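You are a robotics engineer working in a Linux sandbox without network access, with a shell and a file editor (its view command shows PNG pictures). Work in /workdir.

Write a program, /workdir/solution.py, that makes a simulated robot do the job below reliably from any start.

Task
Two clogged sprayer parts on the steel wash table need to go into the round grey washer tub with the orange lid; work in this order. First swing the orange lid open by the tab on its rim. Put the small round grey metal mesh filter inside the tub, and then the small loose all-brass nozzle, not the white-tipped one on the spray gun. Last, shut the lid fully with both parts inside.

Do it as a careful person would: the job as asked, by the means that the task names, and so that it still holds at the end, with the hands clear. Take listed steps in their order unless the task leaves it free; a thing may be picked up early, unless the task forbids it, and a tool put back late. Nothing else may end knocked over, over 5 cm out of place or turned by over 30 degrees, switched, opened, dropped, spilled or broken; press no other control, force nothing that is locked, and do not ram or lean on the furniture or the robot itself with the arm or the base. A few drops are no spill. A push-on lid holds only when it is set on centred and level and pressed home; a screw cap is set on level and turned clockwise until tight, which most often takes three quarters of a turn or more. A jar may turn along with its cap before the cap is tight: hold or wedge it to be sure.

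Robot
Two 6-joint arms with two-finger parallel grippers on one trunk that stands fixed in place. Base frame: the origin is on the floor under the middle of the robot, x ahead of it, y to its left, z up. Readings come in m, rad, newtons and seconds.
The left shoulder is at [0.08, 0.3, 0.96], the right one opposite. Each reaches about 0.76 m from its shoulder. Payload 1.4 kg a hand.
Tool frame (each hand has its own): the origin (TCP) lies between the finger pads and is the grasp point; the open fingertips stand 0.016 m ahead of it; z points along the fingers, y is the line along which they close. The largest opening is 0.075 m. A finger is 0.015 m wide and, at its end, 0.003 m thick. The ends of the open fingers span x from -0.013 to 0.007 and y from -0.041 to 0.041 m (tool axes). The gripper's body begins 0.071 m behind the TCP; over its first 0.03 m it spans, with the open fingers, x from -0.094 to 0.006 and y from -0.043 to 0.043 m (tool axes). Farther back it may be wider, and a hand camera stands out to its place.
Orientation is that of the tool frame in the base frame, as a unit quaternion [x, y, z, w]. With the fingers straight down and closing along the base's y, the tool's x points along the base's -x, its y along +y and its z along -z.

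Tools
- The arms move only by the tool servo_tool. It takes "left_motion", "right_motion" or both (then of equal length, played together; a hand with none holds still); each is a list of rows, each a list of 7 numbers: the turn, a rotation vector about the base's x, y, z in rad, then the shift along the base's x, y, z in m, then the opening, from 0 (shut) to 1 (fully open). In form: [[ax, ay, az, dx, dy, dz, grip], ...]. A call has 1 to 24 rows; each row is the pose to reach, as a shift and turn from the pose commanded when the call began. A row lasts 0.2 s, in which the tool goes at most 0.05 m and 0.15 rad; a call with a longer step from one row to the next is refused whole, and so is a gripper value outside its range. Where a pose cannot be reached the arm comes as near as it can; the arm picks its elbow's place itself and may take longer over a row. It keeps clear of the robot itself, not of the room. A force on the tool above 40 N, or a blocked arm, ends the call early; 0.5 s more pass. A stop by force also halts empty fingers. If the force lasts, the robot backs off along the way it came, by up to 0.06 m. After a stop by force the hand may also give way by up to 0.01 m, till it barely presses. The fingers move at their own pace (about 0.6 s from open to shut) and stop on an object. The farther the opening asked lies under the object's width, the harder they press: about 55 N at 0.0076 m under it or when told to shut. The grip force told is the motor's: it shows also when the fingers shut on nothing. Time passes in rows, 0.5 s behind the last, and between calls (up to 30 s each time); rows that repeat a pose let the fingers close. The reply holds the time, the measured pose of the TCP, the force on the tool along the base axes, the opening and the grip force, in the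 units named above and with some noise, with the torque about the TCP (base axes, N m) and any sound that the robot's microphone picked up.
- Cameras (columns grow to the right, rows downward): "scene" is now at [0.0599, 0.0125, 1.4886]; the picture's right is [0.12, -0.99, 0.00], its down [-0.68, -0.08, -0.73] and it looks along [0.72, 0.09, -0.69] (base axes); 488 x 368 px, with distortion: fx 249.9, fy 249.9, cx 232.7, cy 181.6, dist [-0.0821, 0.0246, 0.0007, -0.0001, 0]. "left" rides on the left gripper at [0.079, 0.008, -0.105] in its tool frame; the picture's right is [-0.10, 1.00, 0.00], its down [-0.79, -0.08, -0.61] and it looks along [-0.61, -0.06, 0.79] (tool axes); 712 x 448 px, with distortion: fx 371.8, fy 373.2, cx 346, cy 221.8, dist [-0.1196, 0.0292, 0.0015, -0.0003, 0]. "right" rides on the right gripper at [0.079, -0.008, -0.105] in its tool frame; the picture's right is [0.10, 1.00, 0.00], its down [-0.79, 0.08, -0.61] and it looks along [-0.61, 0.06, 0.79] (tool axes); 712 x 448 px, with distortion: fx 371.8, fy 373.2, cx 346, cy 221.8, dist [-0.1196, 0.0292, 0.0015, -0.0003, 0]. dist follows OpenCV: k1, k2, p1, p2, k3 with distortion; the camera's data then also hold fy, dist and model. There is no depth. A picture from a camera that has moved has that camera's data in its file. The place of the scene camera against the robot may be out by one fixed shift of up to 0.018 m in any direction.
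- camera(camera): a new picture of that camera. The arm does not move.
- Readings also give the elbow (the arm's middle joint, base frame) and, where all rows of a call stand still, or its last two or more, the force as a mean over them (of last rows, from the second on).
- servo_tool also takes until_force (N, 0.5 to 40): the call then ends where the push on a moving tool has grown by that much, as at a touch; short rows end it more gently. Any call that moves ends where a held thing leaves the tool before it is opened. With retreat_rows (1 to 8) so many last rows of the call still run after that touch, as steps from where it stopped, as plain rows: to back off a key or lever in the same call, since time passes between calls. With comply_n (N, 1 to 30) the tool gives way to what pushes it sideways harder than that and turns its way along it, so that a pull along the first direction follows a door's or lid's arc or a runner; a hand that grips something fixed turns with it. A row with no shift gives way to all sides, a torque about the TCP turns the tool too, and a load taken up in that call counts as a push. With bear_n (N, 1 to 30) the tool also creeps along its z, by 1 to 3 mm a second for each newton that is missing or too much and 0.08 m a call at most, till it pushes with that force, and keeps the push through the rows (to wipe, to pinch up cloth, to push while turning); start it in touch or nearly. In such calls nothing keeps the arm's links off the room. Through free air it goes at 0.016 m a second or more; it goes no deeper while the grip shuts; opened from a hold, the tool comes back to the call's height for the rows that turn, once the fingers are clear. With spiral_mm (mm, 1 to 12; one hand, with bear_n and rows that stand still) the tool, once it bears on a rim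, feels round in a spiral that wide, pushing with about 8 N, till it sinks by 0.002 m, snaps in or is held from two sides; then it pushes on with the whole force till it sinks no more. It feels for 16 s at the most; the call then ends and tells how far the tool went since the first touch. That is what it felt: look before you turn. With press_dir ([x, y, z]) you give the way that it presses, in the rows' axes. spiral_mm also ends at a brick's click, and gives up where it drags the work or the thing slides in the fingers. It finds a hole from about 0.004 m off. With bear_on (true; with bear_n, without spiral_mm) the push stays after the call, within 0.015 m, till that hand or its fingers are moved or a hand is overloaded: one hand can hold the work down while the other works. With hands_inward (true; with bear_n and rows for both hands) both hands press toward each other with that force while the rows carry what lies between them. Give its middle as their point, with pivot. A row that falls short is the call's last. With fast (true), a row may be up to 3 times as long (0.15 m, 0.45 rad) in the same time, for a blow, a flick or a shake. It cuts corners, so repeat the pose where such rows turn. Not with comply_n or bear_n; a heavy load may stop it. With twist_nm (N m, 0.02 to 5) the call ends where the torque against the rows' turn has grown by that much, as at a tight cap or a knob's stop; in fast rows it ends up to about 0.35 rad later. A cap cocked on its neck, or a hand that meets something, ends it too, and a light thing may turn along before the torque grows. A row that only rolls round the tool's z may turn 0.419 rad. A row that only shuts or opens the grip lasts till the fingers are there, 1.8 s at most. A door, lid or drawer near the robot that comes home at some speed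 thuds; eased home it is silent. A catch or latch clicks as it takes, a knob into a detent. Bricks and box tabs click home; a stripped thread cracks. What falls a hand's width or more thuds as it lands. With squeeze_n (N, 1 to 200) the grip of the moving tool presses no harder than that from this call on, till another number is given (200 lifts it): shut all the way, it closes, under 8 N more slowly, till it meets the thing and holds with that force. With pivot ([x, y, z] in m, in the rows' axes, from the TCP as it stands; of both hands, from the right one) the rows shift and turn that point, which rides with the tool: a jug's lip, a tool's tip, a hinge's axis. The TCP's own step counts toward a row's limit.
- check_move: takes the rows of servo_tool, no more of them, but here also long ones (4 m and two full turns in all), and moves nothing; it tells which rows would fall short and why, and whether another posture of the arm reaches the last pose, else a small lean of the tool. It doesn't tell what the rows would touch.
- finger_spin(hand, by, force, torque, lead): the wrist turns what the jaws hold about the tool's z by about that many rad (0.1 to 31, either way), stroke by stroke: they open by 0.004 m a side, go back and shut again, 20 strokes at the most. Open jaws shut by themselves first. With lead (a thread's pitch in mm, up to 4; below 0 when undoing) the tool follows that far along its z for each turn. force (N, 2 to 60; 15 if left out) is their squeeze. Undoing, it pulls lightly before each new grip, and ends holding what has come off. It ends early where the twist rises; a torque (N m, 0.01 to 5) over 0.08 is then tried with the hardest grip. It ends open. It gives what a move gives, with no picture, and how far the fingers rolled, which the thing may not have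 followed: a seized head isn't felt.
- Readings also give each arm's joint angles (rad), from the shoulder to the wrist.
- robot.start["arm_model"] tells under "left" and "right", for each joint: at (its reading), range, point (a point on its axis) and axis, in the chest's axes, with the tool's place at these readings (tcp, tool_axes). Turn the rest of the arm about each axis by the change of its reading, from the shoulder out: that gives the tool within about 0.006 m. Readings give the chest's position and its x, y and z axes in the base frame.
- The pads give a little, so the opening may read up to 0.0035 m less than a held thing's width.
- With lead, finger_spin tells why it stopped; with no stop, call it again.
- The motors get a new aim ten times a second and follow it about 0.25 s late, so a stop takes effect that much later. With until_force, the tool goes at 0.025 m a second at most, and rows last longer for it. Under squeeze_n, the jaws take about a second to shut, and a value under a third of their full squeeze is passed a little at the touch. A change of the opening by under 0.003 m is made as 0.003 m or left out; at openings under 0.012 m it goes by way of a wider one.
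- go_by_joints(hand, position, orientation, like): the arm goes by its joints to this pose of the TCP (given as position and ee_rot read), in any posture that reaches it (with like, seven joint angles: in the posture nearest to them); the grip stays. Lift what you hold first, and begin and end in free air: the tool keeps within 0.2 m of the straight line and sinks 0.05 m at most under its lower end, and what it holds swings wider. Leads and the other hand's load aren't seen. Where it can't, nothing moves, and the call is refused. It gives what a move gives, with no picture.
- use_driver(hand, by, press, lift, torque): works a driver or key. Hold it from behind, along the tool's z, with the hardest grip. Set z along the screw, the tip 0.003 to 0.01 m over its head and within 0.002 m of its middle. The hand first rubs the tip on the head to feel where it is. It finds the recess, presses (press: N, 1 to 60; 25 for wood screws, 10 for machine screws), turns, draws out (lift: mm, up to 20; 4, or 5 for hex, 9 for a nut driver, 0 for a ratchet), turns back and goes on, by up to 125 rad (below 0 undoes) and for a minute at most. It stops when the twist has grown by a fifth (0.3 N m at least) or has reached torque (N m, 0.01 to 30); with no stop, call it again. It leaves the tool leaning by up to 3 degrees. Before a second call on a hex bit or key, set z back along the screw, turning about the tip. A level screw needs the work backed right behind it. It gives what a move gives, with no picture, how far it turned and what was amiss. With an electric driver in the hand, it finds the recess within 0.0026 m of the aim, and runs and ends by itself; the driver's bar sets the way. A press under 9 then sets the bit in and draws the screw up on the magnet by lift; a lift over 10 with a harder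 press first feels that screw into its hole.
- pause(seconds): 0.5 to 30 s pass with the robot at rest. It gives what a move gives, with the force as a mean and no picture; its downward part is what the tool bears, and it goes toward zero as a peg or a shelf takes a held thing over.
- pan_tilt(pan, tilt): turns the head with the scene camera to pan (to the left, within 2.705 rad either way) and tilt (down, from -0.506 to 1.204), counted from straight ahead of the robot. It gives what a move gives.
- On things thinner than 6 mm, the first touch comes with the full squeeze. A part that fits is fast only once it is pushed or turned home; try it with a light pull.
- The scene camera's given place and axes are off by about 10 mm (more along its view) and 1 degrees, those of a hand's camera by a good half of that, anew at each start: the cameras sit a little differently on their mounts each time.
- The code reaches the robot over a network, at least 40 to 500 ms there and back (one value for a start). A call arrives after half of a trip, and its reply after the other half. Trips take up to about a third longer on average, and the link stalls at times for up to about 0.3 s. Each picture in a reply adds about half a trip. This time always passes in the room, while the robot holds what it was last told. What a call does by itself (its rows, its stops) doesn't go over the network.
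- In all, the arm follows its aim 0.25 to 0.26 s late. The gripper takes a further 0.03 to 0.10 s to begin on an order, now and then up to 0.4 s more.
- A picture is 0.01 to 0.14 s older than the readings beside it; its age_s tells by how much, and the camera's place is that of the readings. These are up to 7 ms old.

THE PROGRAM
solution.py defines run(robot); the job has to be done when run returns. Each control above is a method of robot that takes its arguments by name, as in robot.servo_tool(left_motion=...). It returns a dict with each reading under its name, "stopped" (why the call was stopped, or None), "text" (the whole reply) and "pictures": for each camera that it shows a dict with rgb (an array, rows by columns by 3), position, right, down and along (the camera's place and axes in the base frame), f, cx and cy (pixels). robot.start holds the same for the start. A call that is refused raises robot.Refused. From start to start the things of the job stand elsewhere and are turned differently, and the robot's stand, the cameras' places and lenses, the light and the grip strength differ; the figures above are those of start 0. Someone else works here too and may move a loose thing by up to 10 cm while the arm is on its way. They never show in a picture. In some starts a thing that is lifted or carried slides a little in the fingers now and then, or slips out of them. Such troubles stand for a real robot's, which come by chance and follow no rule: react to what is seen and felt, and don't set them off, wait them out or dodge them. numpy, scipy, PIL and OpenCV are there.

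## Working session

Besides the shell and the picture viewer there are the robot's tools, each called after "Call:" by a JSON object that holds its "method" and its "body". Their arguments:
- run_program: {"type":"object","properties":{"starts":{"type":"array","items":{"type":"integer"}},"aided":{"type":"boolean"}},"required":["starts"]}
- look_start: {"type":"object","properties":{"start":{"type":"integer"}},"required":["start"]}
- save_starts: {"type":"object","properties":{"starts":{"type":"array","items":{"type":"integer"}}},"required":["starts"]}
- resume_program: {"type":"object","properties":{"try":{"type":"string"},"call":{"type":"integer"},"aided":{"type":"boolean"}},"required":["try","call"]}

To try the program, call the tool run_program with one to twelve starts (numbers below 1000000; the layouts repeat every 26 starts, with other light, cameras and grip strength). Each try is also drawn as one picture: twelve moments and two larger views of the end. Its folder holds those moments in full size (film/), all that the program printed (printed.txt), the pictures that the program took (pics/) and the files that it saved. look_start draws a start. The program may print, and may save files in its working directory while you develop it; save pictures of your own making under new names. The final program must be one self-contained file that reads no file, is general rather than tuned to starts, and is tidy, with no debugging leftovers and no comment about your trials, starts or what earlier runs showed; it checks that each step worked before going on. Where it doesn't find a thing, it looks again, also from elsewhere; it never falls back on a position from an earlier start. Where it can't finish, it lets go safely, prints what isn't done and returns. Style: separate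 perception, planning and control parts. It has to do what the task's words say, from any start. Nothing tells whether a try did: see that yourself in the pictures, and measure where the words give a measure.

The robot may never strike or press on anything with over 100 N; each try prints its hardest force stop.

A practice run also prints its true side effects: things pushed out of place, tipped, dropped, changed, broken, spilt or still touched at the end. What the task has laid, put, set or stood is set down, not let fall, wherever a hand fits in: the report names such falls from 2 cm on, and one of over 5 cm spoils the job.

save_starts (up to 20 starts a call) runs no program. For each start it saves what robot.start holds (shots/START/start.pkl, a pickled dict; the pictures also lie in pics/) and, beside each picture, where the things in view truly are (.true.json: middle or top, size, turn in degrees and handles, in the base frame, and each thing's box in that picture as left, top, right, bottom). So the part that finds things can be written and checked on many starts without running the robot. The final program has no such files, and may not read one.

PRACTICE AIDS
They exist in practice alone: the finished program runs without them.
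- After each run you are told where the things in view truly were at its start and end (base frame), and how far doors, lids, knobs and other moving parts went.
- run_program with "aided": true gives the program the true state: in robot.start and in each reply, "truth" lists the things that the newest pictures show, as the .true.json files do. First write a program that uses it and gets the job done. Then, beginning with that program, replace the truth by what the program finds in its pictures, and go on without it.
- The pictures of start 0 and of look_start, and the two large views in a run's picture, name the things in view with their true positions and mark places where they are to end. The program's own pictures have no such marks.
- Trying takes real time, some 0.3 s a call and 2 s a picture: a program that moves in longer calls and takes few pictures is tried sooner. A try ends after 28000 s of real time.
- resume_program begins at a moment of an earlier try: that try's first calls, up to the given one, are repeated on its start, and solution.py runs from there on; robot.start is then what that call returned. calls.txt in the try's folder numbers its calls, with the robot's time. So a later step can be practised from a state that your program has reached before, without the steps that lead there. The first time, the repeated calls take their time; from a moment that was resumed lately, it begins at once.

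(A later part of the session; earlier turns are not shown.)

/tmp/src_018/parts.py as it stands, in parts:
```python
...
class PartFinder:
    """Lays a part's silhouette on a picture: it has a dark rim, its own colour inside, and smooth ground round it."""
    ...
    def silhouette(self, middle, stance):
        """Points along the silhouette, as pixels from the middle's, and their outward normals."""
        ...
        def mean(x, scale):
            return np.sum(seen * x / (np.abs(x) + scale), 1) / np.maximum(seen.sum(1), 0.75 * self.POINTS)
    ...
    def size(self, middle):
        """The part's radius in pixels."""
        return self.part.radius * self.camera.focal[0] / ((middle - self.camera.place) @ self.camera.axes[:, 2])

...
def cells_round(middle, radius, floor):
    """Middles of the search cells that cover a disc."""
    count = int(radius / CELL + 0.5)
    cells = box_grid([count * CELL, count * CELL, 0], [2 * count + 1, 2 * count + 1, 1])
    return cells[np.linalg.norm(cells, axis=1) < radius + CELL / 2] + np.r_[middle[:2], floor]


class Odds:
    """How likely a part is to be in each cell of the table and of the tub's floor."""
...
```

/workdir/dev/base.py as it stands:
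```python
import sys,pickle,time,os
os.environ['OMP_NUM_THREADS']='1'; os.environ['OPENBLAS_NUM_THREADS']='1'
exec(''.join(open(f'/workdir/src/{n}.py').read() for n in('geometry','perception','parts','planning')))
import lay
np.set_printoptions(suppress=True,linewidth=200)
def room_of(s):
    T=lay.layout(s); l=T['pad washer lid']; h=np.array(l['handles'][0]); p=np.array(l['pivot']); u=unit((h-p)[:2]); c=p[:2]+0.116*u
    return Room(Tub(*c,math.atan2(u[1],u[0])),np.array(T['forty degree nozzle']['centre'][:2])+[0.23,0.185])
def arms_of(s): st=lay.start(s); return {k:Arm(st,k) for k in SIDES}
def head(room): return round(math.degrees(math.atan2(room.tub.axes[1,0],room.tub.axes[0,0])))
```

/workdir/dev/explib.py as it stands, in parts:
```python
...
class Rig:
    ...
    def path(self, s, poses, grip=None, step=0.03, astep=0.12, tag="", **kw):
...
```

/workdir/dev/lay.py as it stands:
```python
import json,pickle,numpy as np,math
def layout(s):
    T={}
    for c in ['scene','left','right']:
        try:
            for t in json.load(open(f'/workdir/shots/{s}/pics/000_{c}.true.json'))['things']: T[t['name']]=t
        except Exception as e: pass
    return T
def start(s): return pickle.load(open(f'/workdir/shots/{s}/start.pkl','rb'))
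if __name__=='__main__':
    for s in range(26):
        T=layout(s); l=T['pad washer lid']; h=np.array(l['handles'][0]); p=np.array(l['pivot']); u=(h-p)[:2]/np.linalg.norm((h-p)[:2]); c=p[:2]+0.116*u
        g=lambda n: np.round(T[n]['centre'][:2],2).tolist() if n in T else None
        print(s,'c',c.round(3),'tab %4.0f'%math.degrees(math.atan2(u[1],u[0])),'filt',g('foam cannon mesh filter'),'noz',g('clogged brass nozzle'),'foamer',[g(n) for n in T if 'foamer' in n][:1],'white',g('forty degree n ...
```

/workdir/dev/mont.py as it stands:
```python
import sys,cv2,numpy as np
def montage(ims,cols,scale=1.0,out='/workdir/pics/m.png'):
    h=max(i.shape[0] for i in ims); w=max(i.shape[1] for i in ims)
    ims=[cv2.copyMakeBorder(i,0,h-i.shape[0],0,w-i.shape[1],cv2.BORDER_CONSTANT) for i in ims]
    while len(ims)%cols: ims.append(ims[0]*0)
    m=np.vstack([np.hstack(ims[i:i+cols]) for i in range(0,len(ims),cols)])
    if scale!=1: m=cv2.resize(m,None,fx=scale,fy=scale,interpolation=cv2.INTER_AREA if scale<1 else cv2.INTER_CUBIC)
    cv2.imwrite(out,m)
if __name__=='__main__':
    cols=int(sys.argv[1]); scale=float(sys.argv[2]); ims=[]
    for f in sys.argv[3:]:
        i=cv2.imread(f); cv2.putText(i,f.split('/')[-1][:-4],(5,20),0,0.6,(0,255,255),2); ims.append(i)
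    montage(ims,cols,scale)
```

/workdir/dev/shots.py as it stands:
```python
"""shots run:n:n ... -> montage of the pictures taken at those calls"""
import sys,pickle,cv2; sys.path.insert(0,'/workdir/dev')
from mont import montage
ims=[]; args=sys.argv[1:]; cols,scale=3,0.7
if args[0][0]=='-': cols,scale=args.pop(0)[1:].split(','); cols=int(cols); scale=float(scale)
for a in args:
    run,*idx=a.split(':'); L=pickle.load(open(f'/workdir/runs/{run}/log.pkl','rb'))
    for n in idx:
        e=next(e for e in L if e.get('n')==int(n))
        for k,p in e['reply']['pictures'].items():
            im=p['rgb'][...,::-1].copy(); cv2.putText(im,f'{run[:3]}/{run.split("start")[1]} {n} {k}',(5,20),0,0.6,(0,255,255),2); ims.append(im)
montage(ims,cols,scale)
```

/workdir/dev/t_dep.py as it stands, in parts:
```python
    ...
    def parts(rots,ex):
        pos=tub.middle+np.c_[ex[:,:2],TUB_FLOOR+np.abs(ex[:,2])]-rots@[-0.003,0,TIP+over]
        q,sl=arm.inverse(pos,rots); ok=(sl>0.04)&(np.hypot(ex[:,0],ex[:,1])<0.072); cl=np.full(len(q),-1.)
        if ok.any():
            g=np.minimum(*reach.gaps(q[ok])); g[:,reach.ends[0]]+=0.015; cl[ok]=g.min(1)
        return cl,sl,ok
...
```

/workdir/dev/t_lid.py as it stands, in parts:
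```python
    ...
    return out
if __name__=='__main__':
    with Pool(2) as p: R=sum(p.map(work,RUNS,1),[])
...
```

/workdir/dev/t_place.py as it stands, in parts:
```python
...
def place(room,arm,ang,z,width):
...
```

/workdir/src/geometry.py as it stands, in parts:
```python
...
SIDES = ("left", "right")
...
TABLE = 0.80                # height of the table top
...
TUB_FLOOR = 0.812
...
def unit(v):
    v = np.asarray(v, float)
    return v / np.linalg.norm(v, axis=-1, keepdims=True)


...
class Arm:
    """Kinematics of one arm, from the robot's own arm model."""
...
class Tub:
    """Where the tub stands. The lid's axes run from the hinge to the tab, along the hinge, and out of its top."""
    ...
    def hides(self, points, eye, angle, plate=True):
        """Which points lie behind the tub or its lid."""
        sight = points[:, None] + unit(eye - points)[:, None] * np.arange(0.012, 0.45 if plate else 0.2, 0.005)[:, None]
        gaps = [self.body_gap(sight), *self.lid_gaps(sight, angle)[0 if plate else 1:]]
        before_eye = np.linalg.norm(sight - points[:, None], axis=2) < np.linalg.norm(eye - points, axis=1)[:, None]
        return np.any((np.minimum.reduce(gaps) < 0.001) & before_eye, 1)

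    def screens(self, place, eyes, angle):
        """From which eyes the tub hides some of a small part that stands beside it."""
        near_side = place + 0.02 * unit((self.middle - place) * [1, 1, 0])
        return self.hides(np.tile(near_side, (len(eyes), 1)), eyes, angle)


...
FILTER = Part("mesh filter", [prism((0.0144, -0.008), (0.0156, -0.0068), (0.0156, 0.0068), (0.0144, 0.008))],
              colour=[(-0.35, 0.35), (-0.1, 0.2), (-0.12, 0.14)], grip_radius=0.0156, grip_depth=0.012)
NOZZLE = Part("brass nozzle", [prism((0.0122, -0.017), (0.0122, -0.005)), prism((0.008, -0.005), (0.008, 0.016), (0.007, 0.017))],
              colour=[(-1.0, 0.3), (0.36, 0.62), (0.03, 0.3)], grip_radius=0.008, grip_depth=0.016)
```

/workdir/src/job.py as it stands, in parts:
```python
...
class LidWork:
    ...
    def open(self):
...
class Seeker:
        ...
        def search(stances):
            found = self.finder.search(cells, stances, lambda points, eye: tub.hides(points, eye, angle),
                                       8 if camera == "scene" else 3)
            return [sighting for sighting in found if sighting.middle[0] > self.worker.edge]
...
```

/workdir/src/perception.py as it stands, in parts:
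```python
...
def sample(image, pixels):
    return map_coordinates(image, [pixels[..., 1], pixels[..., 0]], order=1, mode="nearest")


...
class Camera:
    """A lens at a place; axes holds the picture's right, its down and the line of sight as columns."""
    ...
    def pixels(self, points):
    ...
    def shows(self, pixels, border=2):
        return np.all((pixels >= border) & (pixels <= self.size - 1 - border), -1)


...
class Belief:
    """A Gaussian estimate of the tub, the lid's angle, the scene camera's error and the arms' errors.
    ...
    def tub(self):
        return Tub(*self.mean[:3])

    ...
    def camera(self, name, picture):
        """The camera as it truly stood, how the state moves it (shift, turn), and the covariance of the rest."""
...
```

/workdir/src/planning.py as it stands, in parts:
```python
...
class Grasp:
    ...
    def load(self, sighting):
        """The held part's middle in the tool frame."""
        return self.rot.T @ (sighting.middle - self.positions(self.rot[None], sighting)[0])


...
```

View /workdir/pics/m.png

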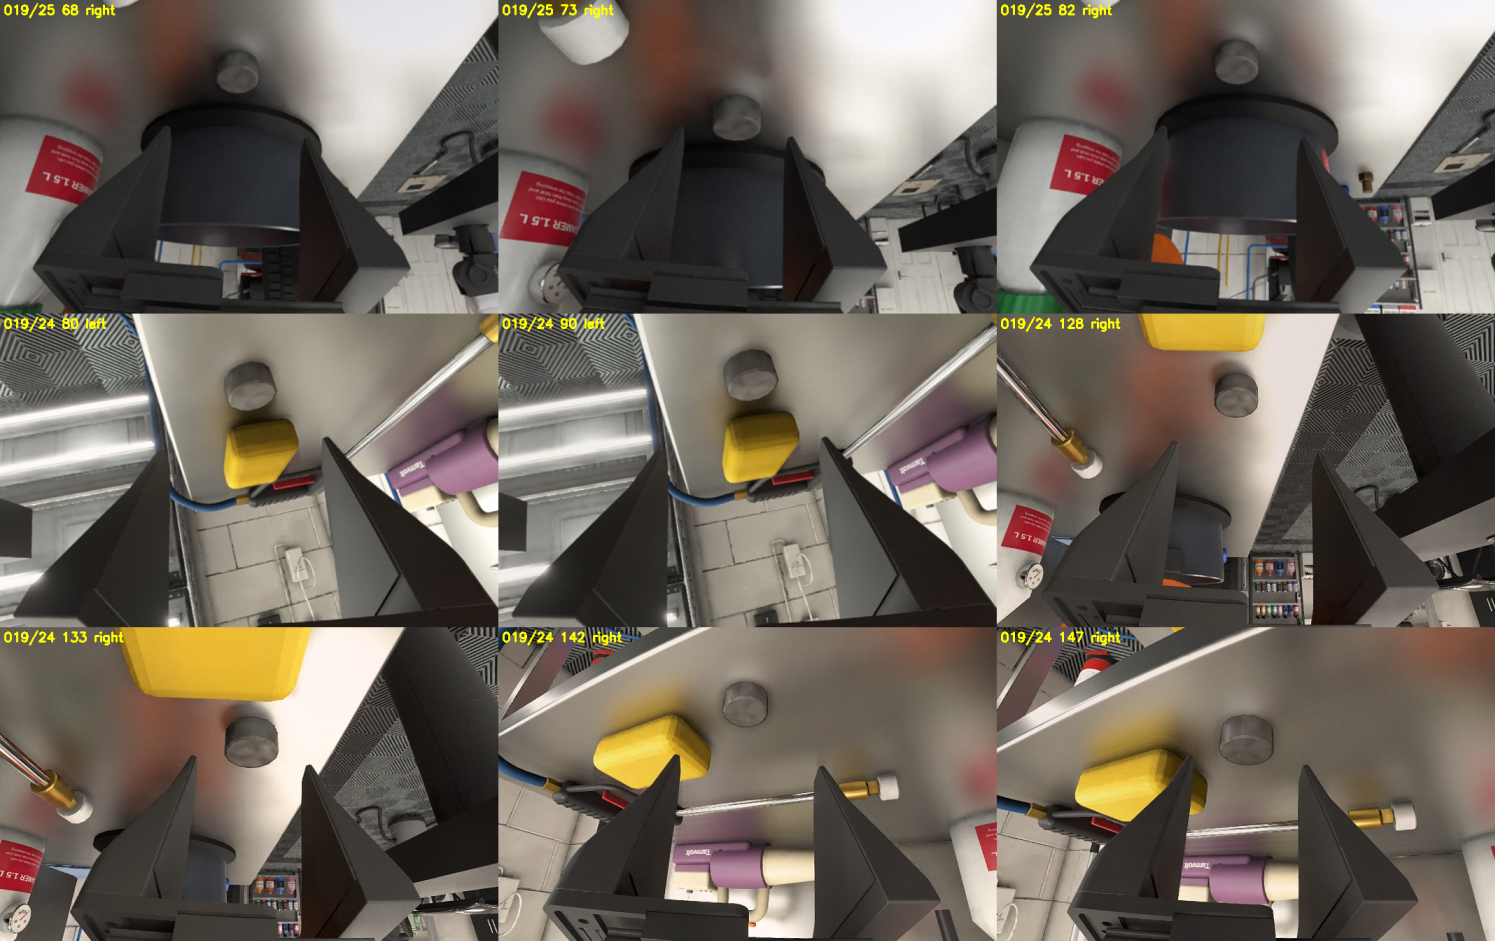

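```bash
cd /workdir && cat > dev/partset.py <<'EOF'
"""every hand picture of the logs with its believed camera and the true parts"""
import sys,glob,os; sys.path.insert(0,'/workdir/dev')
from base import *
NAMES={'m':'foam cannon mesh filter','b':'clogged brass nozzle'}
def views(run):
    f=f'/workdir/runs/{run}/views.pkl'
    if os.path.exists(f): return pickle.load(open(f,'rb'))
    L=pickle.load(open(f'/workdir/runs/{run}/log.pkl','rb')); st=L[0]['reply']; arms={k:Arm(st,k) for k in SIDES}
    out=[];n=0;last=None;T={};mounts=None;edge=None;held=None
    for e in L:
        if 'n' in e:
            n=e['n']; last=e['reply']
        if 'reply' in e:
            t=e['reply'].get('truth'); t=t['things'] if isinstance(t,dict) else t; fresh={x['name']:x for x in t or []}; T.update(fresh)
        if e['name']=='say' and e['text'].startswith('see_furniture'): edge=float(e['text'].split('edge ')[1].split()[0])
        if e['name'] in('lid','part') and edge:
            B=Belief(arms); B.mean=e['after'] if e['name']=='lid' else e['belief']
            if e['name']=='lid': B.mounts=e['before'][2]; c=B.camera(e['cam'],e['picture'])[0]; place,axes=c.place,c.axes
            else: place,axes=e['place'],e['axes']
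            if e['cam']=='scene' and e['name']=='lid': continue
            out.append(dict(run=run,n=n,cam=e['cam'],kind=e['name'],part=e.get('part','-')[0],cells=len(e.get('cells',[])),picture=e['picture'],place=place,axes=axes,blockers=e['blockers'],tub=B.mean[:4].copy(),edge=edge,
                true={k:T.get(v) for k,v in NAMES.items()},fresh={k:v in fresh for k,v in NAMES.items()}))
    pickle.dump(out,open(f,'wb')); return out
RUNS=[os.path.basename(r) for r in sorted(glob.glob('/workdir/runs/0*')) if int(os.path.basename(r)[:3])>=15 and os.path.exists(r+'/log.pkl')]
PARTS={'m':FILTER,'b':NOZZLE}
EOF
cat > /tmp/t.py <<'EOF'
import sys; sys.path.insert(0,'/workdir/dev')
from partset import *
rows={'m':[],'b':[]}
for run in RUNS:
    for v in views(run):
        if v['cam']=='scene' or v['kind']!='part': continue
        k=v['part']; t=v['true'][k]
        if not t or not v['fresh'][k] or t['centre'][2]>0.835 or t['tilt']>10: continue
        cam=Camera(v['picture'],v['place'],v['axes']); F=PartFinder(cam,PARTS[k],v['blockers']); c=np.array(t['centre']); tub=Tub(*v['tub'][:3])
        if not F.shows(c[None])[0] or tub.hides(c[None],cam.place,v['tub'][3])[0]: continue
        floor=TUB_FLOOR if np.linalg.norm((c-tub.middle)[:2])<0.1 else TABLE
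        keep=PARTS[k].colour; PARTS[k].colour=np.array([(-9,9),(keep[1,0],9),(-9,9)]) if k=='b' else np.array([(-9,9)]*3)
        S=F.search(cells_round(c,0.0,floor),PARTS[k].stances[:1],lambda p,e:[False],1); PARTS[k].colour=keep
        if not S: continue
        s=S[0]; rim,nor=F.silhouette(s.middle,s.stance); px=cam.pixels(s.middle); size=F.size(s.middle)
        lay_=cv2.GaussianBlur(F.layers,(0,0),1.5); g=lambda pts:np.array([sample(lay_[...,i],px+pts) for i in range(3)]).T
        core=g(0.4*rim).mean(0); ground=np.median(g(rim+0.25*size*nor),0)
        rgb=v['picture']['rgb']; ok=(rgb.max(2)<245)&(rgb.mean(2)>60); cast=np.median(F.layers[ok][:,1:3],0)
        rows[k].append([floor==TABLE,s.score,core[0]-ground[0],*core[1:],*(core[1:]-cast),*(core[1:]-ground[1:]),*cast,core[0]])
for k in rows:
    R=np.array(rows[k],float)
    for fl in (1,0):
        A=R[R[:,0]==fl]; print(k,'table' if fl else 'tub',len(A),' score bright | yel red | -cast | -ground | cast | abs')
        print(np.percentile(A[:,1:],[0,3,25,50,75,97,100],axis=0).round(2))
EOF
time python3 /tmp/t.py
```

```text
m table 155  score bright | yel red | -cast | -ground | cast | abs
[[ 0.08 -0.7  -0.01 -0.03 -0.04 -0.02 -0.08 -0.11 -0.03 -0.04  4.33]
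 [ 0.32 -0.32 -0.   -0.02 -0.03 -0.01 -0.05 -0.03 -0.   -0.03  4.41]
 [ 0.71 -0.08  0.05  0.02 -0.01  0.   -0.02 -0.    0.05  0.    4.63]
 [ 0.75  0.04  0.07  0.03 -0.    0.01 -0.01  0.01  0.07  0.02  4.8 ]
 [ 0.77  0.15  0.09  0.04  0.01  0.02  0.    0.02  0.09  0.03  4.97]
 [ 0.82  0.55  0.12  0.08  0.03  0.03  0.02  0.03  0.13  0.07  5.14]
 [ 0.86  0.56  0.13  0.09  0.05  0.03  0.07  0.04  0.14  0.08  5.25]]
m tub 29  score bright | yel red | -cast | -ground | cast | abs
[[ 0.31  0.02 -0.   -0.02 -0.03 -0.01  0.03 -0.04 -0.   -0.04  3.96]
 [ 0.34  0.22 -0.   -0.01 -0.02  0.    0.04 -0.03 -0.   -0.03  4.05]
 [ 0.62  0.45  0.04  0.01  0.    0.02  0.08  0.04  0.03 -0.01  4.37]
 [ 0.65  0.59  0.07  0.02  0.01  0.02  0.11  0.05  0.05  0.    4.54]
 [ 0.73  0.64  0.09  0.05  0.02  0.03  0.12  0.06  0.07  0.02  4.66]
 [ 0.78  0.71  0.11  0.07  0.04  0.05  0.15  0.07  0.1   0.04  4.85]
 [ 0.83  0.72  0.11  0.07  0.06  0.06  0.15  0.07  0.11  0.04  4.88]]
b table 92  score bright | yel red | -cast | -ground | cast | abs
[[ 0.25 -0.74  0.41  0.1   0.37  0.12  0.21  0.   -0.02 -0.05  3.79]
 [ 0.53 -0.66  0.42  0.12  0.4   0.14  0.29  0.01 -0.02 -0.03  4.01]
 [ 0.62 -0.44  0.48  0.15  0.43  0.14  0.38  0.1   0.04  0.    4.14]
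 [ 0.66 -0.3   0.5   0.15  0.44  0.15  0.4   0.12  0.06  0.01  4.35]
 [ 0.69 -0.22  0.52  0.17  0.45  0.15  0.43  0.14  0.08  0.03  4.48]
 [ 0.72  0.2   0.55  0.23  0.47  0.16  0.45  0.15  0.11  0.08  4.63]
 [ 0.72  0.38  0.57  0.24  0.49  0.16  0.46  0.15  0.11  0.09  4.67]]
b tub 20  score bright | yel red | -cast | -ground | cast | abs
[[ 0.34 -0.03  0.42  0.12  0.43  0.14  0.47  0.09 -0.   -0.04  3.64]
 [ 0.46 -0.01  0.44  0.12  0.43  0.14  0.48  0.11  0.01 -0.02  3.65]
 [ 0.72  0.15  0.49  0.15  0.43  0.15  0.52  0.15  0.05 -0.    4.02]
 [ 0.74  0.22  0.5   0.16  0.44  0.15  0.53  0.17  0.06  0.01  4.15]
 [ 0.76  0.3   0.53  0.18  0.45  0.16  0.55  0.18  0.08  0.02  4.32]
 [ 0.78  0.42  0.57  0.22  0.49  0.16  0.57  0.2   0.11  0.06  4.45]
 [ 0.79  0.47  0.57  0.25  0.49  0.17  0.58  0.2   0.11  0.09  4.46]]
real	0m36.638s
user	0m32.230s
sys	0m2.846s
```

```bash
cd /workdir && cat >> /tmp/t.py <<'EOF'
EOF
python3 - <<'EOF'
s=open('/tmp/t.py').read()
s=s.replace("rows={'m':[],'b':[]}","rows={'m':[],'b':[]}; ims=[]; from mont import montage")
s=s.replace("        rows[k].append(","""        if s.score<0.55:
            im=np.pad(rgb[...,::-1],((80,80),(80,80),(0,0)))[int(px[1]):int(px[1])+160,int(px[0]):int(px[0])+160].copy(); im=cv2.resize(im,None,fx=1.5,fy=1.5)
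            for p in rim: cv2.circle(im,tuple(int(x) for x in (p+px%1+80)*1.5),1,(0,255,0),-1)
            cv2.putText(im,f"{run[1:3]}/{run.split('start')[1]} {v['n']} {s.score:.2f}",(3,16),0,0.6,(0,255,255),2); ims.append(im)
        rows[k].append(""")
s=s[:s.index('for k in rows')]+"montage(ims,6,1)\n"
open('/tmp/t2.py','w').write(s)
EOF
python3 /tmp/t2.py
```

```text
(no output)
```

View /workdir/pics/m.png

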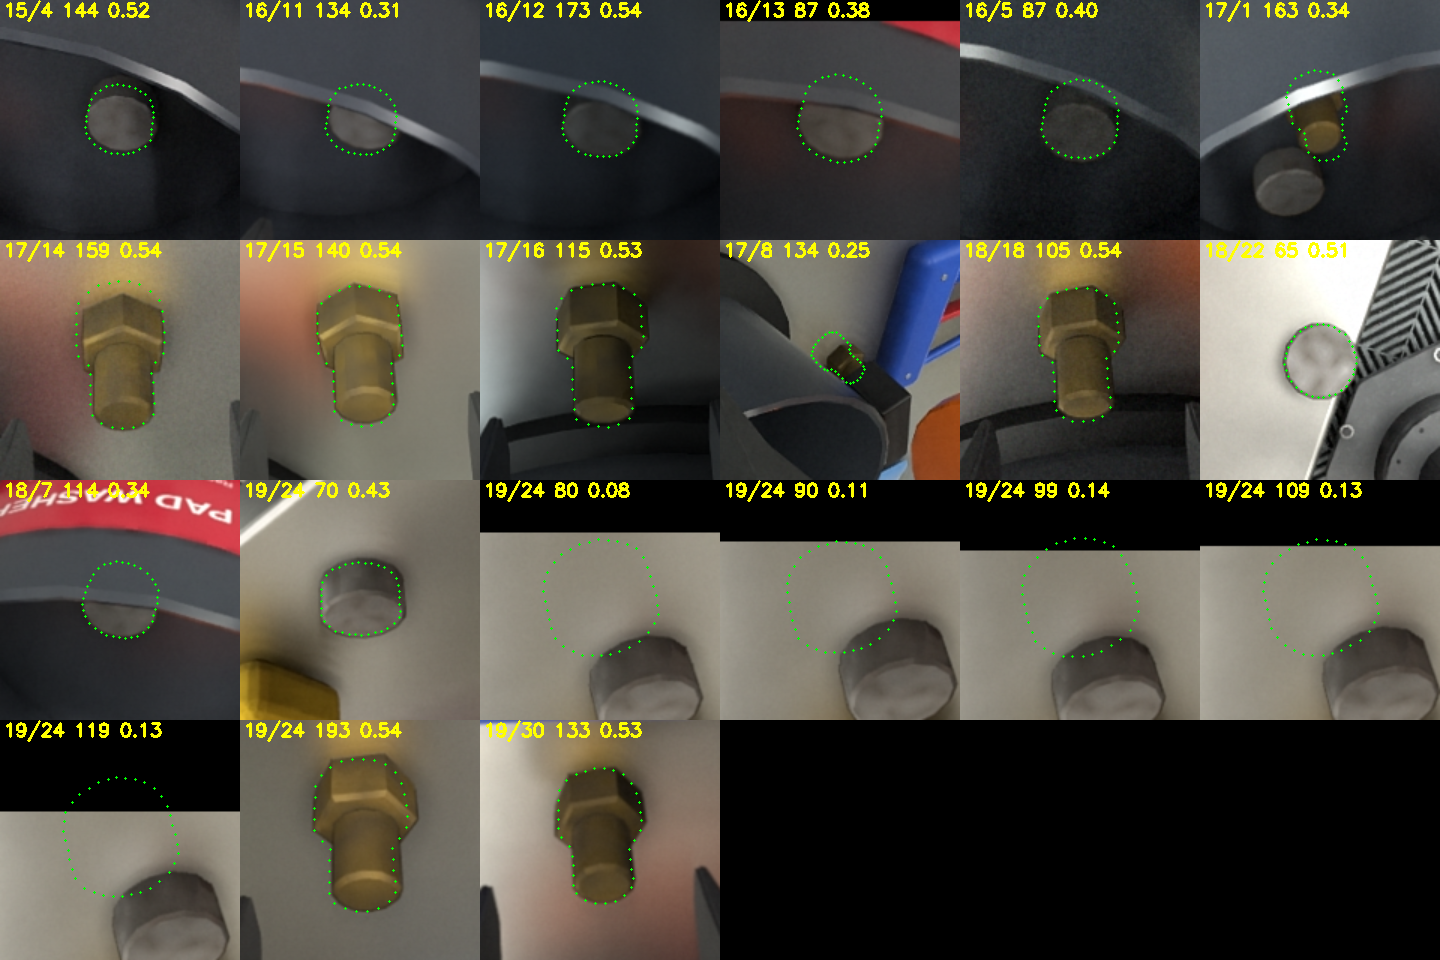

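```bash
cd /workdir && for s in 19 30; do echo == $s; grep -vE " lid (scene|left|right) True|route" runs/019_start$s/notes.txt | cut -c1-170 | sed -n '/look b scene/,/plan_stroke/p' | head -34; done; echo == 24;  grep -vE "route" runs/019_start24/notes.txt | cut -c1-170 | sed -n '/^153/,/look b/p'
```

```text
== 19
121 look b scene 0.76 [0.516 0.21  0.817] next 0.47 err [3.5 8.1 0. ] tilt 0 (1s)
124 look b left 0.66 [0.509 0.208 0.817] next 0.00 err [-3.9  6.4  0.2] tilt 0 (1s)
124 plan_transfer left cost 4.9 up [-0.63  0.17 -0.75] y [0.91 0.37 0.17] clutter 220 (2s)
124 plan_transfer left cost 3.5 up [-0.58  0.17 -0.8 ] y [0.88 0.44 0.17] clutter 220 (3s)
128 look b left 0.48 [0.509 0.208 0.818] err [-3.8  6.3  0.6] tilt 0 (0s)
133 look b left 0.50 [0.507 0.209 0.817] err [-5.7  7.3 -0.1] tilt 0 (0s)
139 set_grip left 0.000 -> 0.0150 tip z 0.8213 (0s)
139 MOVED clogged brass nozzle [0.512, 0.201, 0.818] -> [0.494, 0.261, 0.811] tilt 99 from tub 0.222
140    ! ['stopped in row 6 (left hand): the held thing left the tool; the commanded pose is now the measured one', 'stopped in row 6 (left hand): the held thing left the
141 SETBACK the brass nozzle slid out of the fingers
146 look b left 0.44L [0.49  0.267 0.811] err [-3.9  5.6  0.3] tilt 99 (17s)
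149 look b left 0.55L [0.489 0.27  0.811] err [-4.8  8.6  0.1] tilt 99 (11s)
149 plan_transfer left cost 0.1 up [-0.41 -0.   -0.91] y [ 0.93  0.38 -0.  ] clutter 263 (3s)
152 look b left 0.44L [0.487 0.271 0.814] err [-7.3  9.9  3.4] tilt 99 (0s)
159 look b left 0.43L [0.49  0.257 0.805] err [-4.5 -3.8 -6.5] tilt 99 (0s)
159 SETBACK the brass nozzle is not where it was
165 look b left 0.53L [0.488 0.267 0.812] err [-6.   6.2  0.8] tilt 99 (7s)
165 plan_transfer left cost 0.1 up [-0.41 -0.   -0.91] y [ 0.93  0.38 -0.  ] clutter 379 (3s)
169 look b left 0.44L [0.488 0.268 0.811] err [-5.8  6.7  0.3] tilt 99 (0s)
176 look b left 0.42L [0.489 0.258 0.805] err [-4.6 -3.3 -5.9] tilt 99 (0s)
179 set_grip left 0.000 -> 0.0254 tip z 0.7989 (0s)
181 held err [-0.5  0.4 -3.5] tilt 98
184    lid left None [] angle 91.5+-0.5 true [  0.556   0.048 -77.353  91.607] err [4.4 6.  0.9]
190 MOVED clogged brass nozzle [0.54, 0.012, 0.864] -> [0.55, 0.017, 0.84] tilt 102 from tub 0.031
192 MOVED clogged brass nozzle [0.553, 0.015, 0.841] -> [0.564, 0.009, 0.823] tilt 99 from tub 0.040
193 set_grip left 0.038 -> 0.0383 tip z 0.8347 (0s)
196 look b left 0.71L [0.564 0.013 0.829] err [0.  3.6 5.6] tilt 99 (2s)
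196 plan_stroke left1 cost 1.7 91>3 (11s)
== 30
122 look b scene 0.80 [0.501 0.169 0.817] next 0.54 err [  9.  -10.6  -0. ] tilt 0 (1s)
125 look b left 0.67 [0.503 0.165 0.819] next 0.00 err [ 11.5 -15.2   1.7] tilt 0 (1s)
125 plan_transfer left cost 0.3 up [-0.34  0.   -0.94] y [1.   0.04 0.  ] clutter 290 (2s)
128 look b left 0.57 [0.5   0.166 0.818] err [  7.8 -13.8   0.6] tilt 0 (0s)
133 look b left 0.53 [0.5   0.166 0.818] err [  7.7 -13.5   1.1] tilt 0 (0s)
136 set_grip left 0.000 -> 0.0214 tip z 0.8181 (0s)
136 MOVED clogged brass nozzle [0.489, 0.18, 0.817] -> [0.48, 0.193, 0.817] tilt 0 from tub 0.290
137    ! ['stopped in row 6 (left hand): the held thing left the tool; the commanded pose is now the measured one', 'stopped in row 6 (left hand): the held thing left the
138 SETBACK the brass nozzle slid out of the fingers
143 look b left 0.65 [0.486 0.183 0.818] next 0.00 err [ 6.1 -9.6  0.5] tilt 0 (1s)
143 plan_transfer left cost 0.9 up [ 0.  0. -1.] y [ 1.   -0.03  0.  ] clutter 417 (3s)
146 look b left 0.64 [0.488 0.184 0.817] err [ 7.9 -9.   0.3] tilt 0 (0s)
151 look b left 0.63 [0.488 0.184 0.817] err [ 8.2 -8.6 -0.1] tilt 0 (0s)
157 set_grip left 0.000 -> 0.0146 tip z 0.8173 (0s)
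159 held err [ 10.3 -10.   -1.8] tilt 1
161    lid left None [] angle 92.0+-0.5 true [ 0.543 -0.09  75.001 92.107] err [ 3.5 -9.2 -1. ]
165 MOVED clogged brass nozzle [0.585, -0.038, 0.884] -> [0.588, -0.046, 0.857] tilt 38 from tub 0.063
166 MOVED clogged brass nozzle [0.588, -0.046, 0.857] -> [0.593, -0.053, 0.836] tilt 38 from tub 0.062
169 set_grip left 0.028 -> 0.0276 tip z 0.8411 (0s)
172 look b left 0.50L [ 0.606 -0.088  0.819] err [  5.1 -24.4  -9.6] tilt 0 (2s)
172 plan_stroke right-1 cost 1.4 92>3 (10s)
== 24
153 set_grip right 0.000 -> 0.0306 tip z 0.8058 (0s)
155 held err [-3.9 -0.8  0.7] tilt 1
158    lid right None [] angle 91.8+-0.5 true [ 0.549  0.094 78.471 92.407] err [ 5.9 -2.5 -1.5]
159    lid scene True [60 60  0  4] angle 91.8+-0.5 true [ 0.549  0.094 78.471 92.407] err [ 5.9 -2.5 -1.5]
169 settle miss 10.8 (0s)
169 MOVED foam cannon mesh filter [0.545, 0.143, 0.861] -> [0.551, 0.147, 0.82] tilt 0 from tub 0.053
170    ! ["right hand out of reach, approached as far as the arm can: row 1 (row 1: the arm can't take that pose from this posture; short by 0.0 m and 0.052 rad)"]
170 set_grip right 0.044 -> 0.0435 tip z 0.8593 (0s)
173 look m right  MISS [] [0.551, 0.147, 0.82] (1s)
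179 look m left 0.72 [0.562 0.143 0.82 ] next 0.24 err [11.4 -3.7  0.2] tilt 0 (1s)
181 look b scene 0.79 [0.57  0.302 0.817] next 0.47 err [ 9.5 -2.6  0. ] tilt 0 (1s)
```

```bash
cd /workdir && python3 - <<'EOF'
import pickle,numpy as np
np.set_printoptions(suppress=True,linewidth=200,precision=4)
for run,a,b in(('019_start19',134,141),('019_start30',133,138),('019_start30',164,171),('019_start24',163,171)):
    L=pickle.load(open(f'runs/{run}/log.pkl','rb')); print(run)
    for e in L:
        if a<=e.get('n',-1)<=b and e['name']=='servo_tool':
            r=e['reply']; side='left' if 'left_motion' in e['kw'] else 'right'; rows=np.array(e['kw'][side+'_motion'])
            t=r.get('truth'); t=t['things'] if isinstance(t,dict) else t; t=[x for x in t or [] if x['name'].startswith(('clogged',) if '24' not in run[4:] else ('foam cannon',))]
            print(e['n'],len(rows),(rows[-1,3:6]*1000).round(),np.array(r[side+'_position']),'w',r[side+'_width'],'g',r[side+'_grip_force'],'F',r[side+'_wrist_force'],t and (t[0]['centre'],t[0]['tilt']),[l[:60] for l in r['text'].split('\n') if l.startswith('heard')])
EOF
python3 dev/shots.py -3,0.7 019_start19:133:159:176 019_start30:133:151:172
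```

```text
019_start19
134 1 [-2.  1. -1.] [0.4998 0.2147 0.8587] w 0.0515 g 0.0 F [1.2, 0.8, 1.2] ([0.513, 0.202, 0.817], 0) []
135 2 [  4.  -7. -20.] [0.5056 0.209  0.8403] w 0.0515 g 0.1 F [-0.6, 0.9, 2.6] ([0.513, 0.202, 0.817], 0) []
136 1 [-1.  0. -1.] [0.5047 0.2086 0.8382] w 0.0515 g 0.0 F [-1.2, 0.4, 1.7] ([0.513, 0.202, 0.817], 0) []
137 1 [1. 1. 1.] [0.5048 0.2096 0.8384] w 0.0515 g 0.0 F [-1.7, -0.8, -1.3] ([0.513, 0.202, 0.817], 0) []
138 1 [ 0. -0.  1.] [0.5048 0.2097 0.8379] w 0.0515 g 0.1 F [-0.3, 0.1, -0.1] ([0.513, 0.202, 0.817], 0) []
139 1 [0. 0. 0.] [0.5045 0.2089 0.8385] w 0.015 g 26.4 F [-0.3, -1.3, 0.0] ([0.512, 0.201, 0.818], 5) []
140 6 [-14.  22.  64.] [0.4854 0.2292 0.8914] w 0.0 g 35.6 F [0.3, -0.5, -0.1] ([0.494, 0.261, 0.811], 99) []
141 1 [0. 0. 0.] [0.4853 0.2291 0.8915] w 0.075 g 0.1 F [0.4, -0.1, -0.4] ([0.494, 0.261, 0.811], 99) []
019_start30
134 1 [-0.  0.  0.] [0.4907 0.1863 0.8485] w 0.052 g 0.1 F [-2.3, -0.1, 0.0] ([0.492, 0.18, 0.817], 0) []
135 2 [ -0.  -4. -22.] [0.4923 0.1825 0.8293] w 0.052 g 0.1 F [-2.2, 1.4, 2.5] ([0.492, 0.18, 0.817], 0) []
136 1 [0. 0. 0.] [0.4907 0.184  0.8257] w 0.0214 g 26.8 F [-4.0, 0.4, 2.4] ([0.489, 0.18, 0.817], 0) []
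137 6 [ 0. 12. 70.] [0.4876 0.1937 0.8859] w 0.0 g 40.7 F [1.2, -0.9, 0.6] ([0.48, 0.193, 0.817], 0) []
138 1 [0. 0. 0.] [0.4873 0.193  0.8859] w 0.075 g 0.1 F [0.4, -0.9, -0.7] ([0.48, 0.193, 0.817], 0) []
019_start30
164 4 [  7. -13. -37.] [ 0.5805 -0.018   0.9163] w 0.0146 g 27.1 F [4.9, -2.7, 1.2] ([0.58, -0.027, 0.914], 38) []
165 3 [  6. -11. -30.] [ 0.5857 -0.0292  0.8856] w 0.0146 g 27.0 F [-10.3, 6.9, -0.4] ([0.585, -0.038, 0.884], 38) []
166 3 [  5.  -8. -24.] [ 0.589  -0.0374  0.8597] w 0.0146 g 26.6 F [-6.8, 4.6, -0.2] ([0.588, -0.046, 0.857], 38) []
167 3 [  5.  -8. -22.] [ 0.5948 -0.0449  0.8381] w 0.0146 g 27.3 F [-11.4, 8.9, -0.7] ([0.593, -0.053, 0.836], 38) []
168 1 [ 0. -1.  1.] [ 0.5952 -0.0462  0.8383] w 0.0146 g 26.9 F [-12.8, 10.0, -1.3] ([0.593, -0.054, 0.836], 38) []
169 1 [0. 0. 0.] [ 0.5977 -0.0475  0.841 ] w 0.0276 g 0.1 F [0.0, 0.2, 0.6] ([0.601, -0.063, 0.829], 0) []
170 10 [-20.  39. 111.] [ 0.5752 -0.0093  0.9377] w 0.0276 g 0.0 F [-7.5, 4.6, -3.5] ([0.601, -0.064, 0.829], 0) []
171 1 [0. 0. 0.] [ 0.5755 -0.0094  0.9408] w 0.075 g 0.1 F [-0.4, 0.2, -1.8] ([0.601, -0.064, 0.829], 0) []
019_start24
163 1 [-1. -0.  2.] [0.4708 0.1634 0.9676] w 0.0306 g 25.6 F [-2.2, -2.0, -1.7] ([0.487, 0.159, 0.948], 17) []
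164 4 [ 21.  -8. -33.] [0.4899 0.1547 0.929 ] w 0.0306 g 25.6 F [1.8, 1.6, -0.4] ([0.505, 0.151, 0.909], 17) []
165 3 [ 17.  -6. -21.] [0.5086 0.1507 0.9263] w 0.0306 g 25.7 F [-4.8, -5.8, -0.5] ([0.524, 0.147, 0.907], 19) []
166 3 [ 13.  -7. -30.] [0.5207 0.1438 0.8943] w 0.0306 g 26.4 F [-10.7, -12.4, -1.5] ([0.536, 0.141, 0.875], 18) []
167 3 [ 13.  -6. -23.] [0.5302 0.1443 0.8807] w 0.0306 g 25.9 F [-12.7, -11.1, 0.6] ([0.544, 0.142, 0.863], 18) []
168 1 [ 2. -3. -6.] [0.5315 0.1453 0.8806] w 0.0306 g 25.7 F [-11.5, -10.4, 0.5] ([0.546, 0.143, 0.862], 19) []
169 1 [ 2. -6. -8.] [0.5315 0.1445 0.8787] w 0.0306 g 26.0 F [-8.4, -4.6, 3.0] ([0.545, 0.143, 0.861], 19) []
170 1 [0. 0. 0.] [0.53   0.1453 0.8813] w 0.0435 g 0.0 F [0.6, 0.4, -0.7] ([0.551, 0.147, 0.82], 0) []
171 11 [-61.  28. 100.] [0.4798 0.1533 0.9385] w 0.0435 g 0.0 F [4.4, 4.1, -1.5] ([0.551, 0.147, 0.82], 0) []
```

View /workdir/pics/m.png

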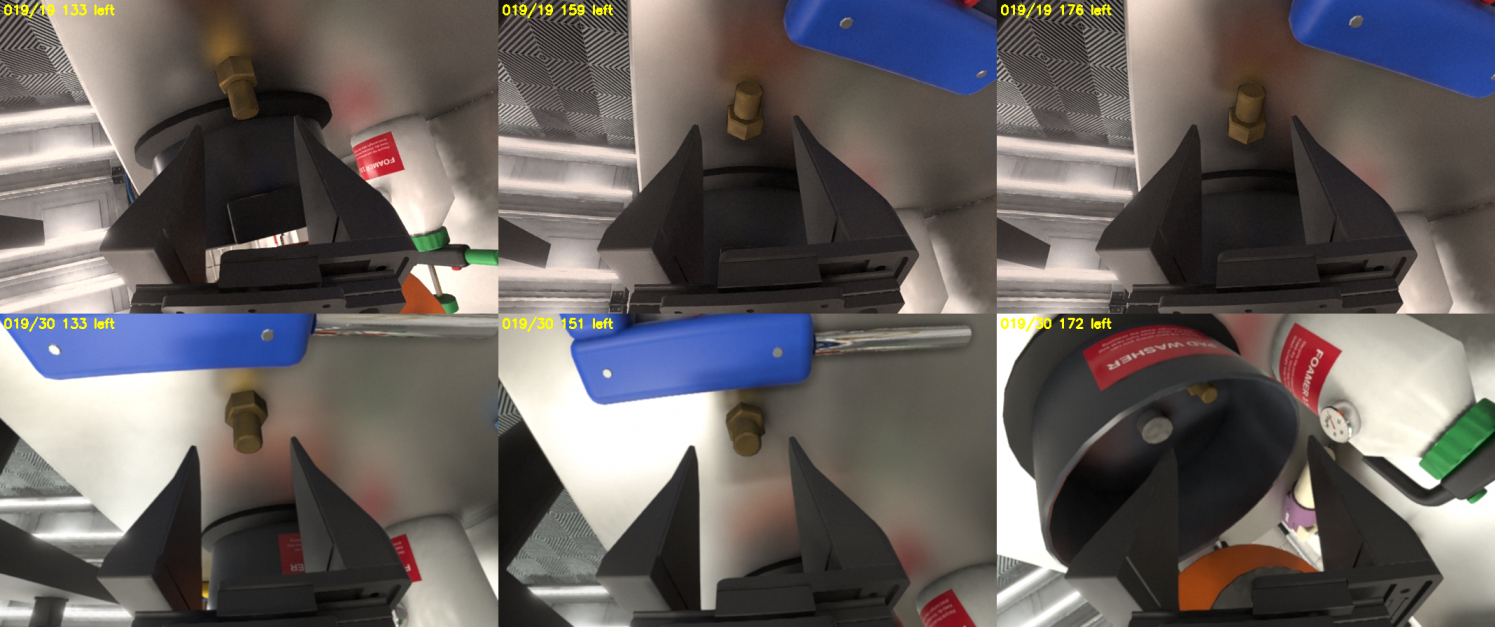

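```bash
cd /workdir && cat > /tmp/t.py <<'EOF'
import sys; sys.path.insert(0,'/workdir/dev')
from partset import *
from mont import montage
ims=[]; H=[]
for run in RUNS:
    L=pickle.load(open(f'/workdir/runs/{run}/log.pkl','rb'))
    for e in L:
        if e['name']=='held': H.append(dict(e,run=run))
pickle.dump(H,open('/tmp/held.pkl','wb'))
for e in H:
    if e['part'][0]!='b': continue
    cam=Camera(e['picture'],e['place'],e['axes']); c=e['pos']+e['rot']@e['load'][:3]; px=cam.pixels(c)
    F=PartFinder(cam,NOZZLE,np.zeros((0,4))); z=e['rot']@e['up']; x=unit(np.cross([0,1,0],z)); rim,_=F.silhouette(c,np.c_[x,np.cross(z,x),z])
    im=e['picture']['rgb'][...,::-1].copy(); im=np.clip(im*1.4,0,255).astype(np.uint8)
    for p in rim: cv2.circle(im,tuple(int(x) for x in p+px),1,(0,255,0),-1)
    im=im[int(px[1])-80:int(px[1])+100,int(px[0])-70:int(px[0])+70].copy()
    cv2.putText(im,f"{e['run'][1:3]}/{e['run'].split('start')[1]} {-e['up'][0]:.1f}",(3,14),0,0.5,(0,255,255),1); ims.append(im)
montage(ims,9,1.2)
print(lay.layout(1)['clogged brass nozzle']); print(lay.layout(1)['foam cannon mesh filter'])
EOF
python3 /tmp/t.py
```

```text
{'name': 'clogged brass nozzle', 'centre': [0.469, 0.264, 0.817], 'size': [0.026, 0.023, 0.034], 'yaw': 89.0, 'tilt': 0, 'foot_top_z': [0.8, 0.834]}
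{'name': 'foam cannon mesh filter', 'centre': [0.435, -0.124, 0.808], 'size': [0.032, 0.031, 0.016], 'yaw': -81.0, 'tilt': 0, 'foot_top_z': [0.8, 0.816], 'box': [603, 171, 665, 225]}
```

View /workdir/pics/m.png

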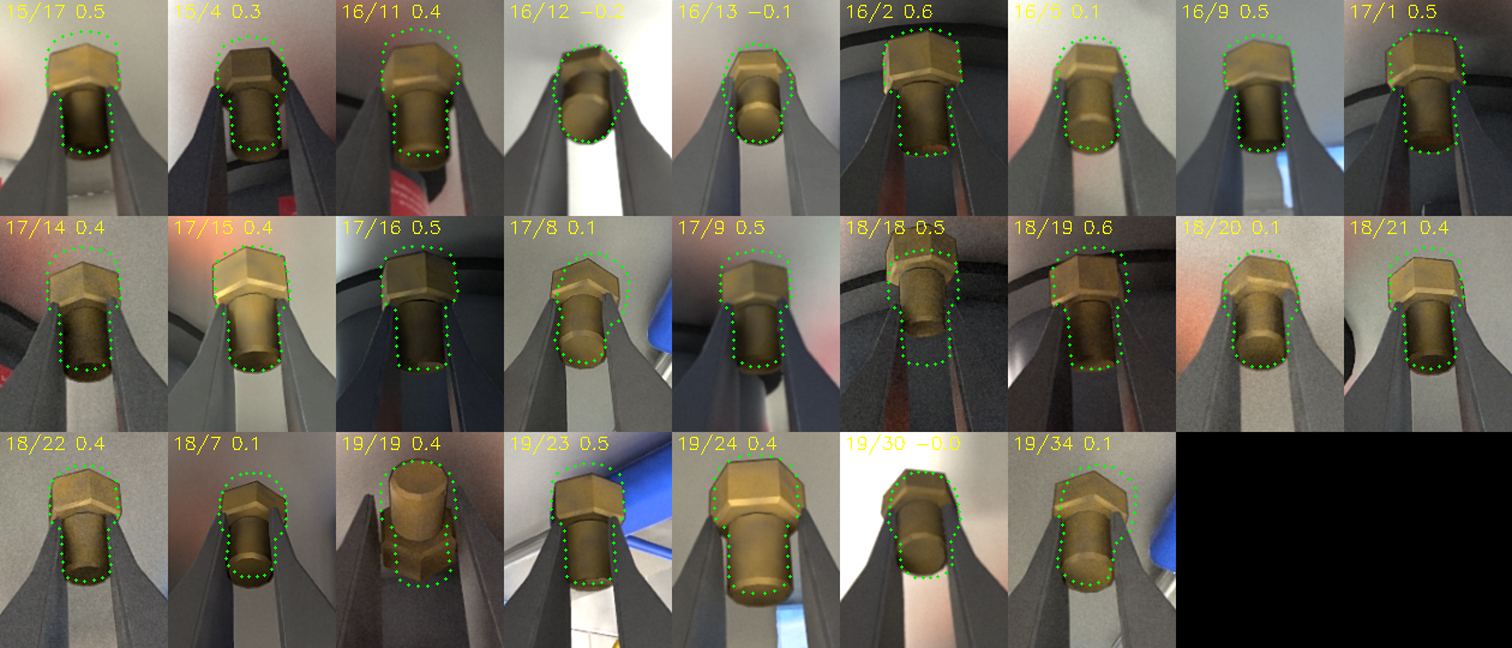

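```bash
cd /workdir && cat > dev/t_parts.py <<'EOF'
import sys; sys.path.insert(0,'/workdir/dev')
from partset import *
from multiprocessing import Pool
def work(run):
    out=[]
    for i,v in enumerate(views(run)):
        if v['kind']=='lid' and i%3: continue
        cam=Camera(v['picture'],v['place'],v['axes']); tub=Tub(*v['tub'][:3]); ang=v['tub'][3]; cells=Odds(tub,v['edge']).cells
        for k,part in PARTS.items():
            if v['cam']=='scene' and k!=v['part']: continue
            t=v['true'][k]; F=PartFinder(cam,part,v['blockers']); t0=time.process_time()
            S=[s for s in F.search(cells,part.stances[:1],lambda p,e:tub.hides(p,e,ang),8 if v['cam']=='scene' else 3) if s.middle[0]>v['edge']]
            c=np.array(t['centre']) if t else np.array([9,9,9.]); px=cam.pixels(c)
            near=lambda s:np.linalg.norm(s.middle-c)<0.035 or (t and np.linalg.norm(cam.pixels(s.middle)-px)<2.5*abs(F.size(c)))
            hit=next((s for s in S if near(s)),None); false=next((s for s in S if not near(s)),None)
            vis=bool(t and v['fresh'][k] and c[2]<0.835 and t['tilt']<10 and F.shows(c[None])[0] and not tub.screens(c,cam.place[None],ang)[0] and not tub.hides(c[None],cam.place,ang)[0] and np.linalg.norm(c-cam.place)<(0.45 if v['cam']!='scene' else 9))
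            out.append(dict(run=run,n=v['n'],cam=v['cam'],kind=v['kind'],k=k,vis=vis,hit=hit and hit.score,err=hit and hit.middle-c,hitat=hit and (hit.middle,hit.stance),false=false and false.score,falseat=false and (false.middle,false.stance),true=c,
               tub=np.linalg.norm((c-tub.middle)[:2])<0.1,rank=hit and S.index(hit),t=time.process_time()-t0,dist=np.linalg.norm(c-cam.place)))
    return out
if __name__=='__main__':
    with Pool(2) as p: R=sum(p.map(work,RUNS[int(sys.argv[1]) if len(sys.argv)>1 else 0:],1),[])
    pickle.dump(R,open('/tmp/parts.pkl','wb'))
    for k in 'mb':
        for name,sel in (('table',lambda r:r['cam']!='scene' and not r['tub']),('tub',lambda r:r['cam']!='scene' and r['tub']),('scene',lambda r:r['cam']=='scene')):
            A=[r for r in R if r['k']==k and sel(r) and r['vis']]
            if A: print(k,name,len(A),'true',np.percentile([r['hit'] or 0 for r in A],[0,2,5,10,25,50]).round(2),'first',sum(r['rank']==0 for r in A),'dz',np.round([f([r['err'][2] for r in A if r['hit'] and r['hit']>0.4 and (r['dist']<0.2 or name!='table')] or [0])*1000 for f in(np.mean,np.std)],1))
        A=[r['false'] or 0 for r in R if r['k']==k and r['cam']!='scene']; print(k,'false',len(A),np.percentile(A,[50,90,95,98,99,100]).round(2),'t %.2f'%np.mean([r['t'] for r in R if r['k']==k]))
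EOF
time python3 dev/t_parts.py
```

```text
m table 164 true [0.   0.   0.   0.28 0.65 0.73] first 145 dz [3.1 1.6]
m tub 72 true [0.25 0.37 0.47 0.52 0.63 0.7 ] first 69 dz [-0.2  2.2]
m scene 32 true [0.   0.   0.   0.37 0.45 0.49] first 19 dz [-0.  0.]
m false 637 [0.25 0.36 0.42 0.46 0.49 0.58] t 0.73
b table 119 true [0.21 0.47 0.54 0.57 0.62 0.66] first 119 dz [0.6 1.8]
b tub 20 true [0.33 0.41 0.52 0.59 0.71 0.73] first 20 dz [2.4 1.2]
b scene 20 true [0.74 0.74 0.74 0.75 0.76 0.76] first 20 dz [0. 0.]
b false 637 [0.   0.18 0.25 0.3  0.33 0.46] t 0.73
real	8m36.111s
user	16m27.073s
sys	0m6.506s
```

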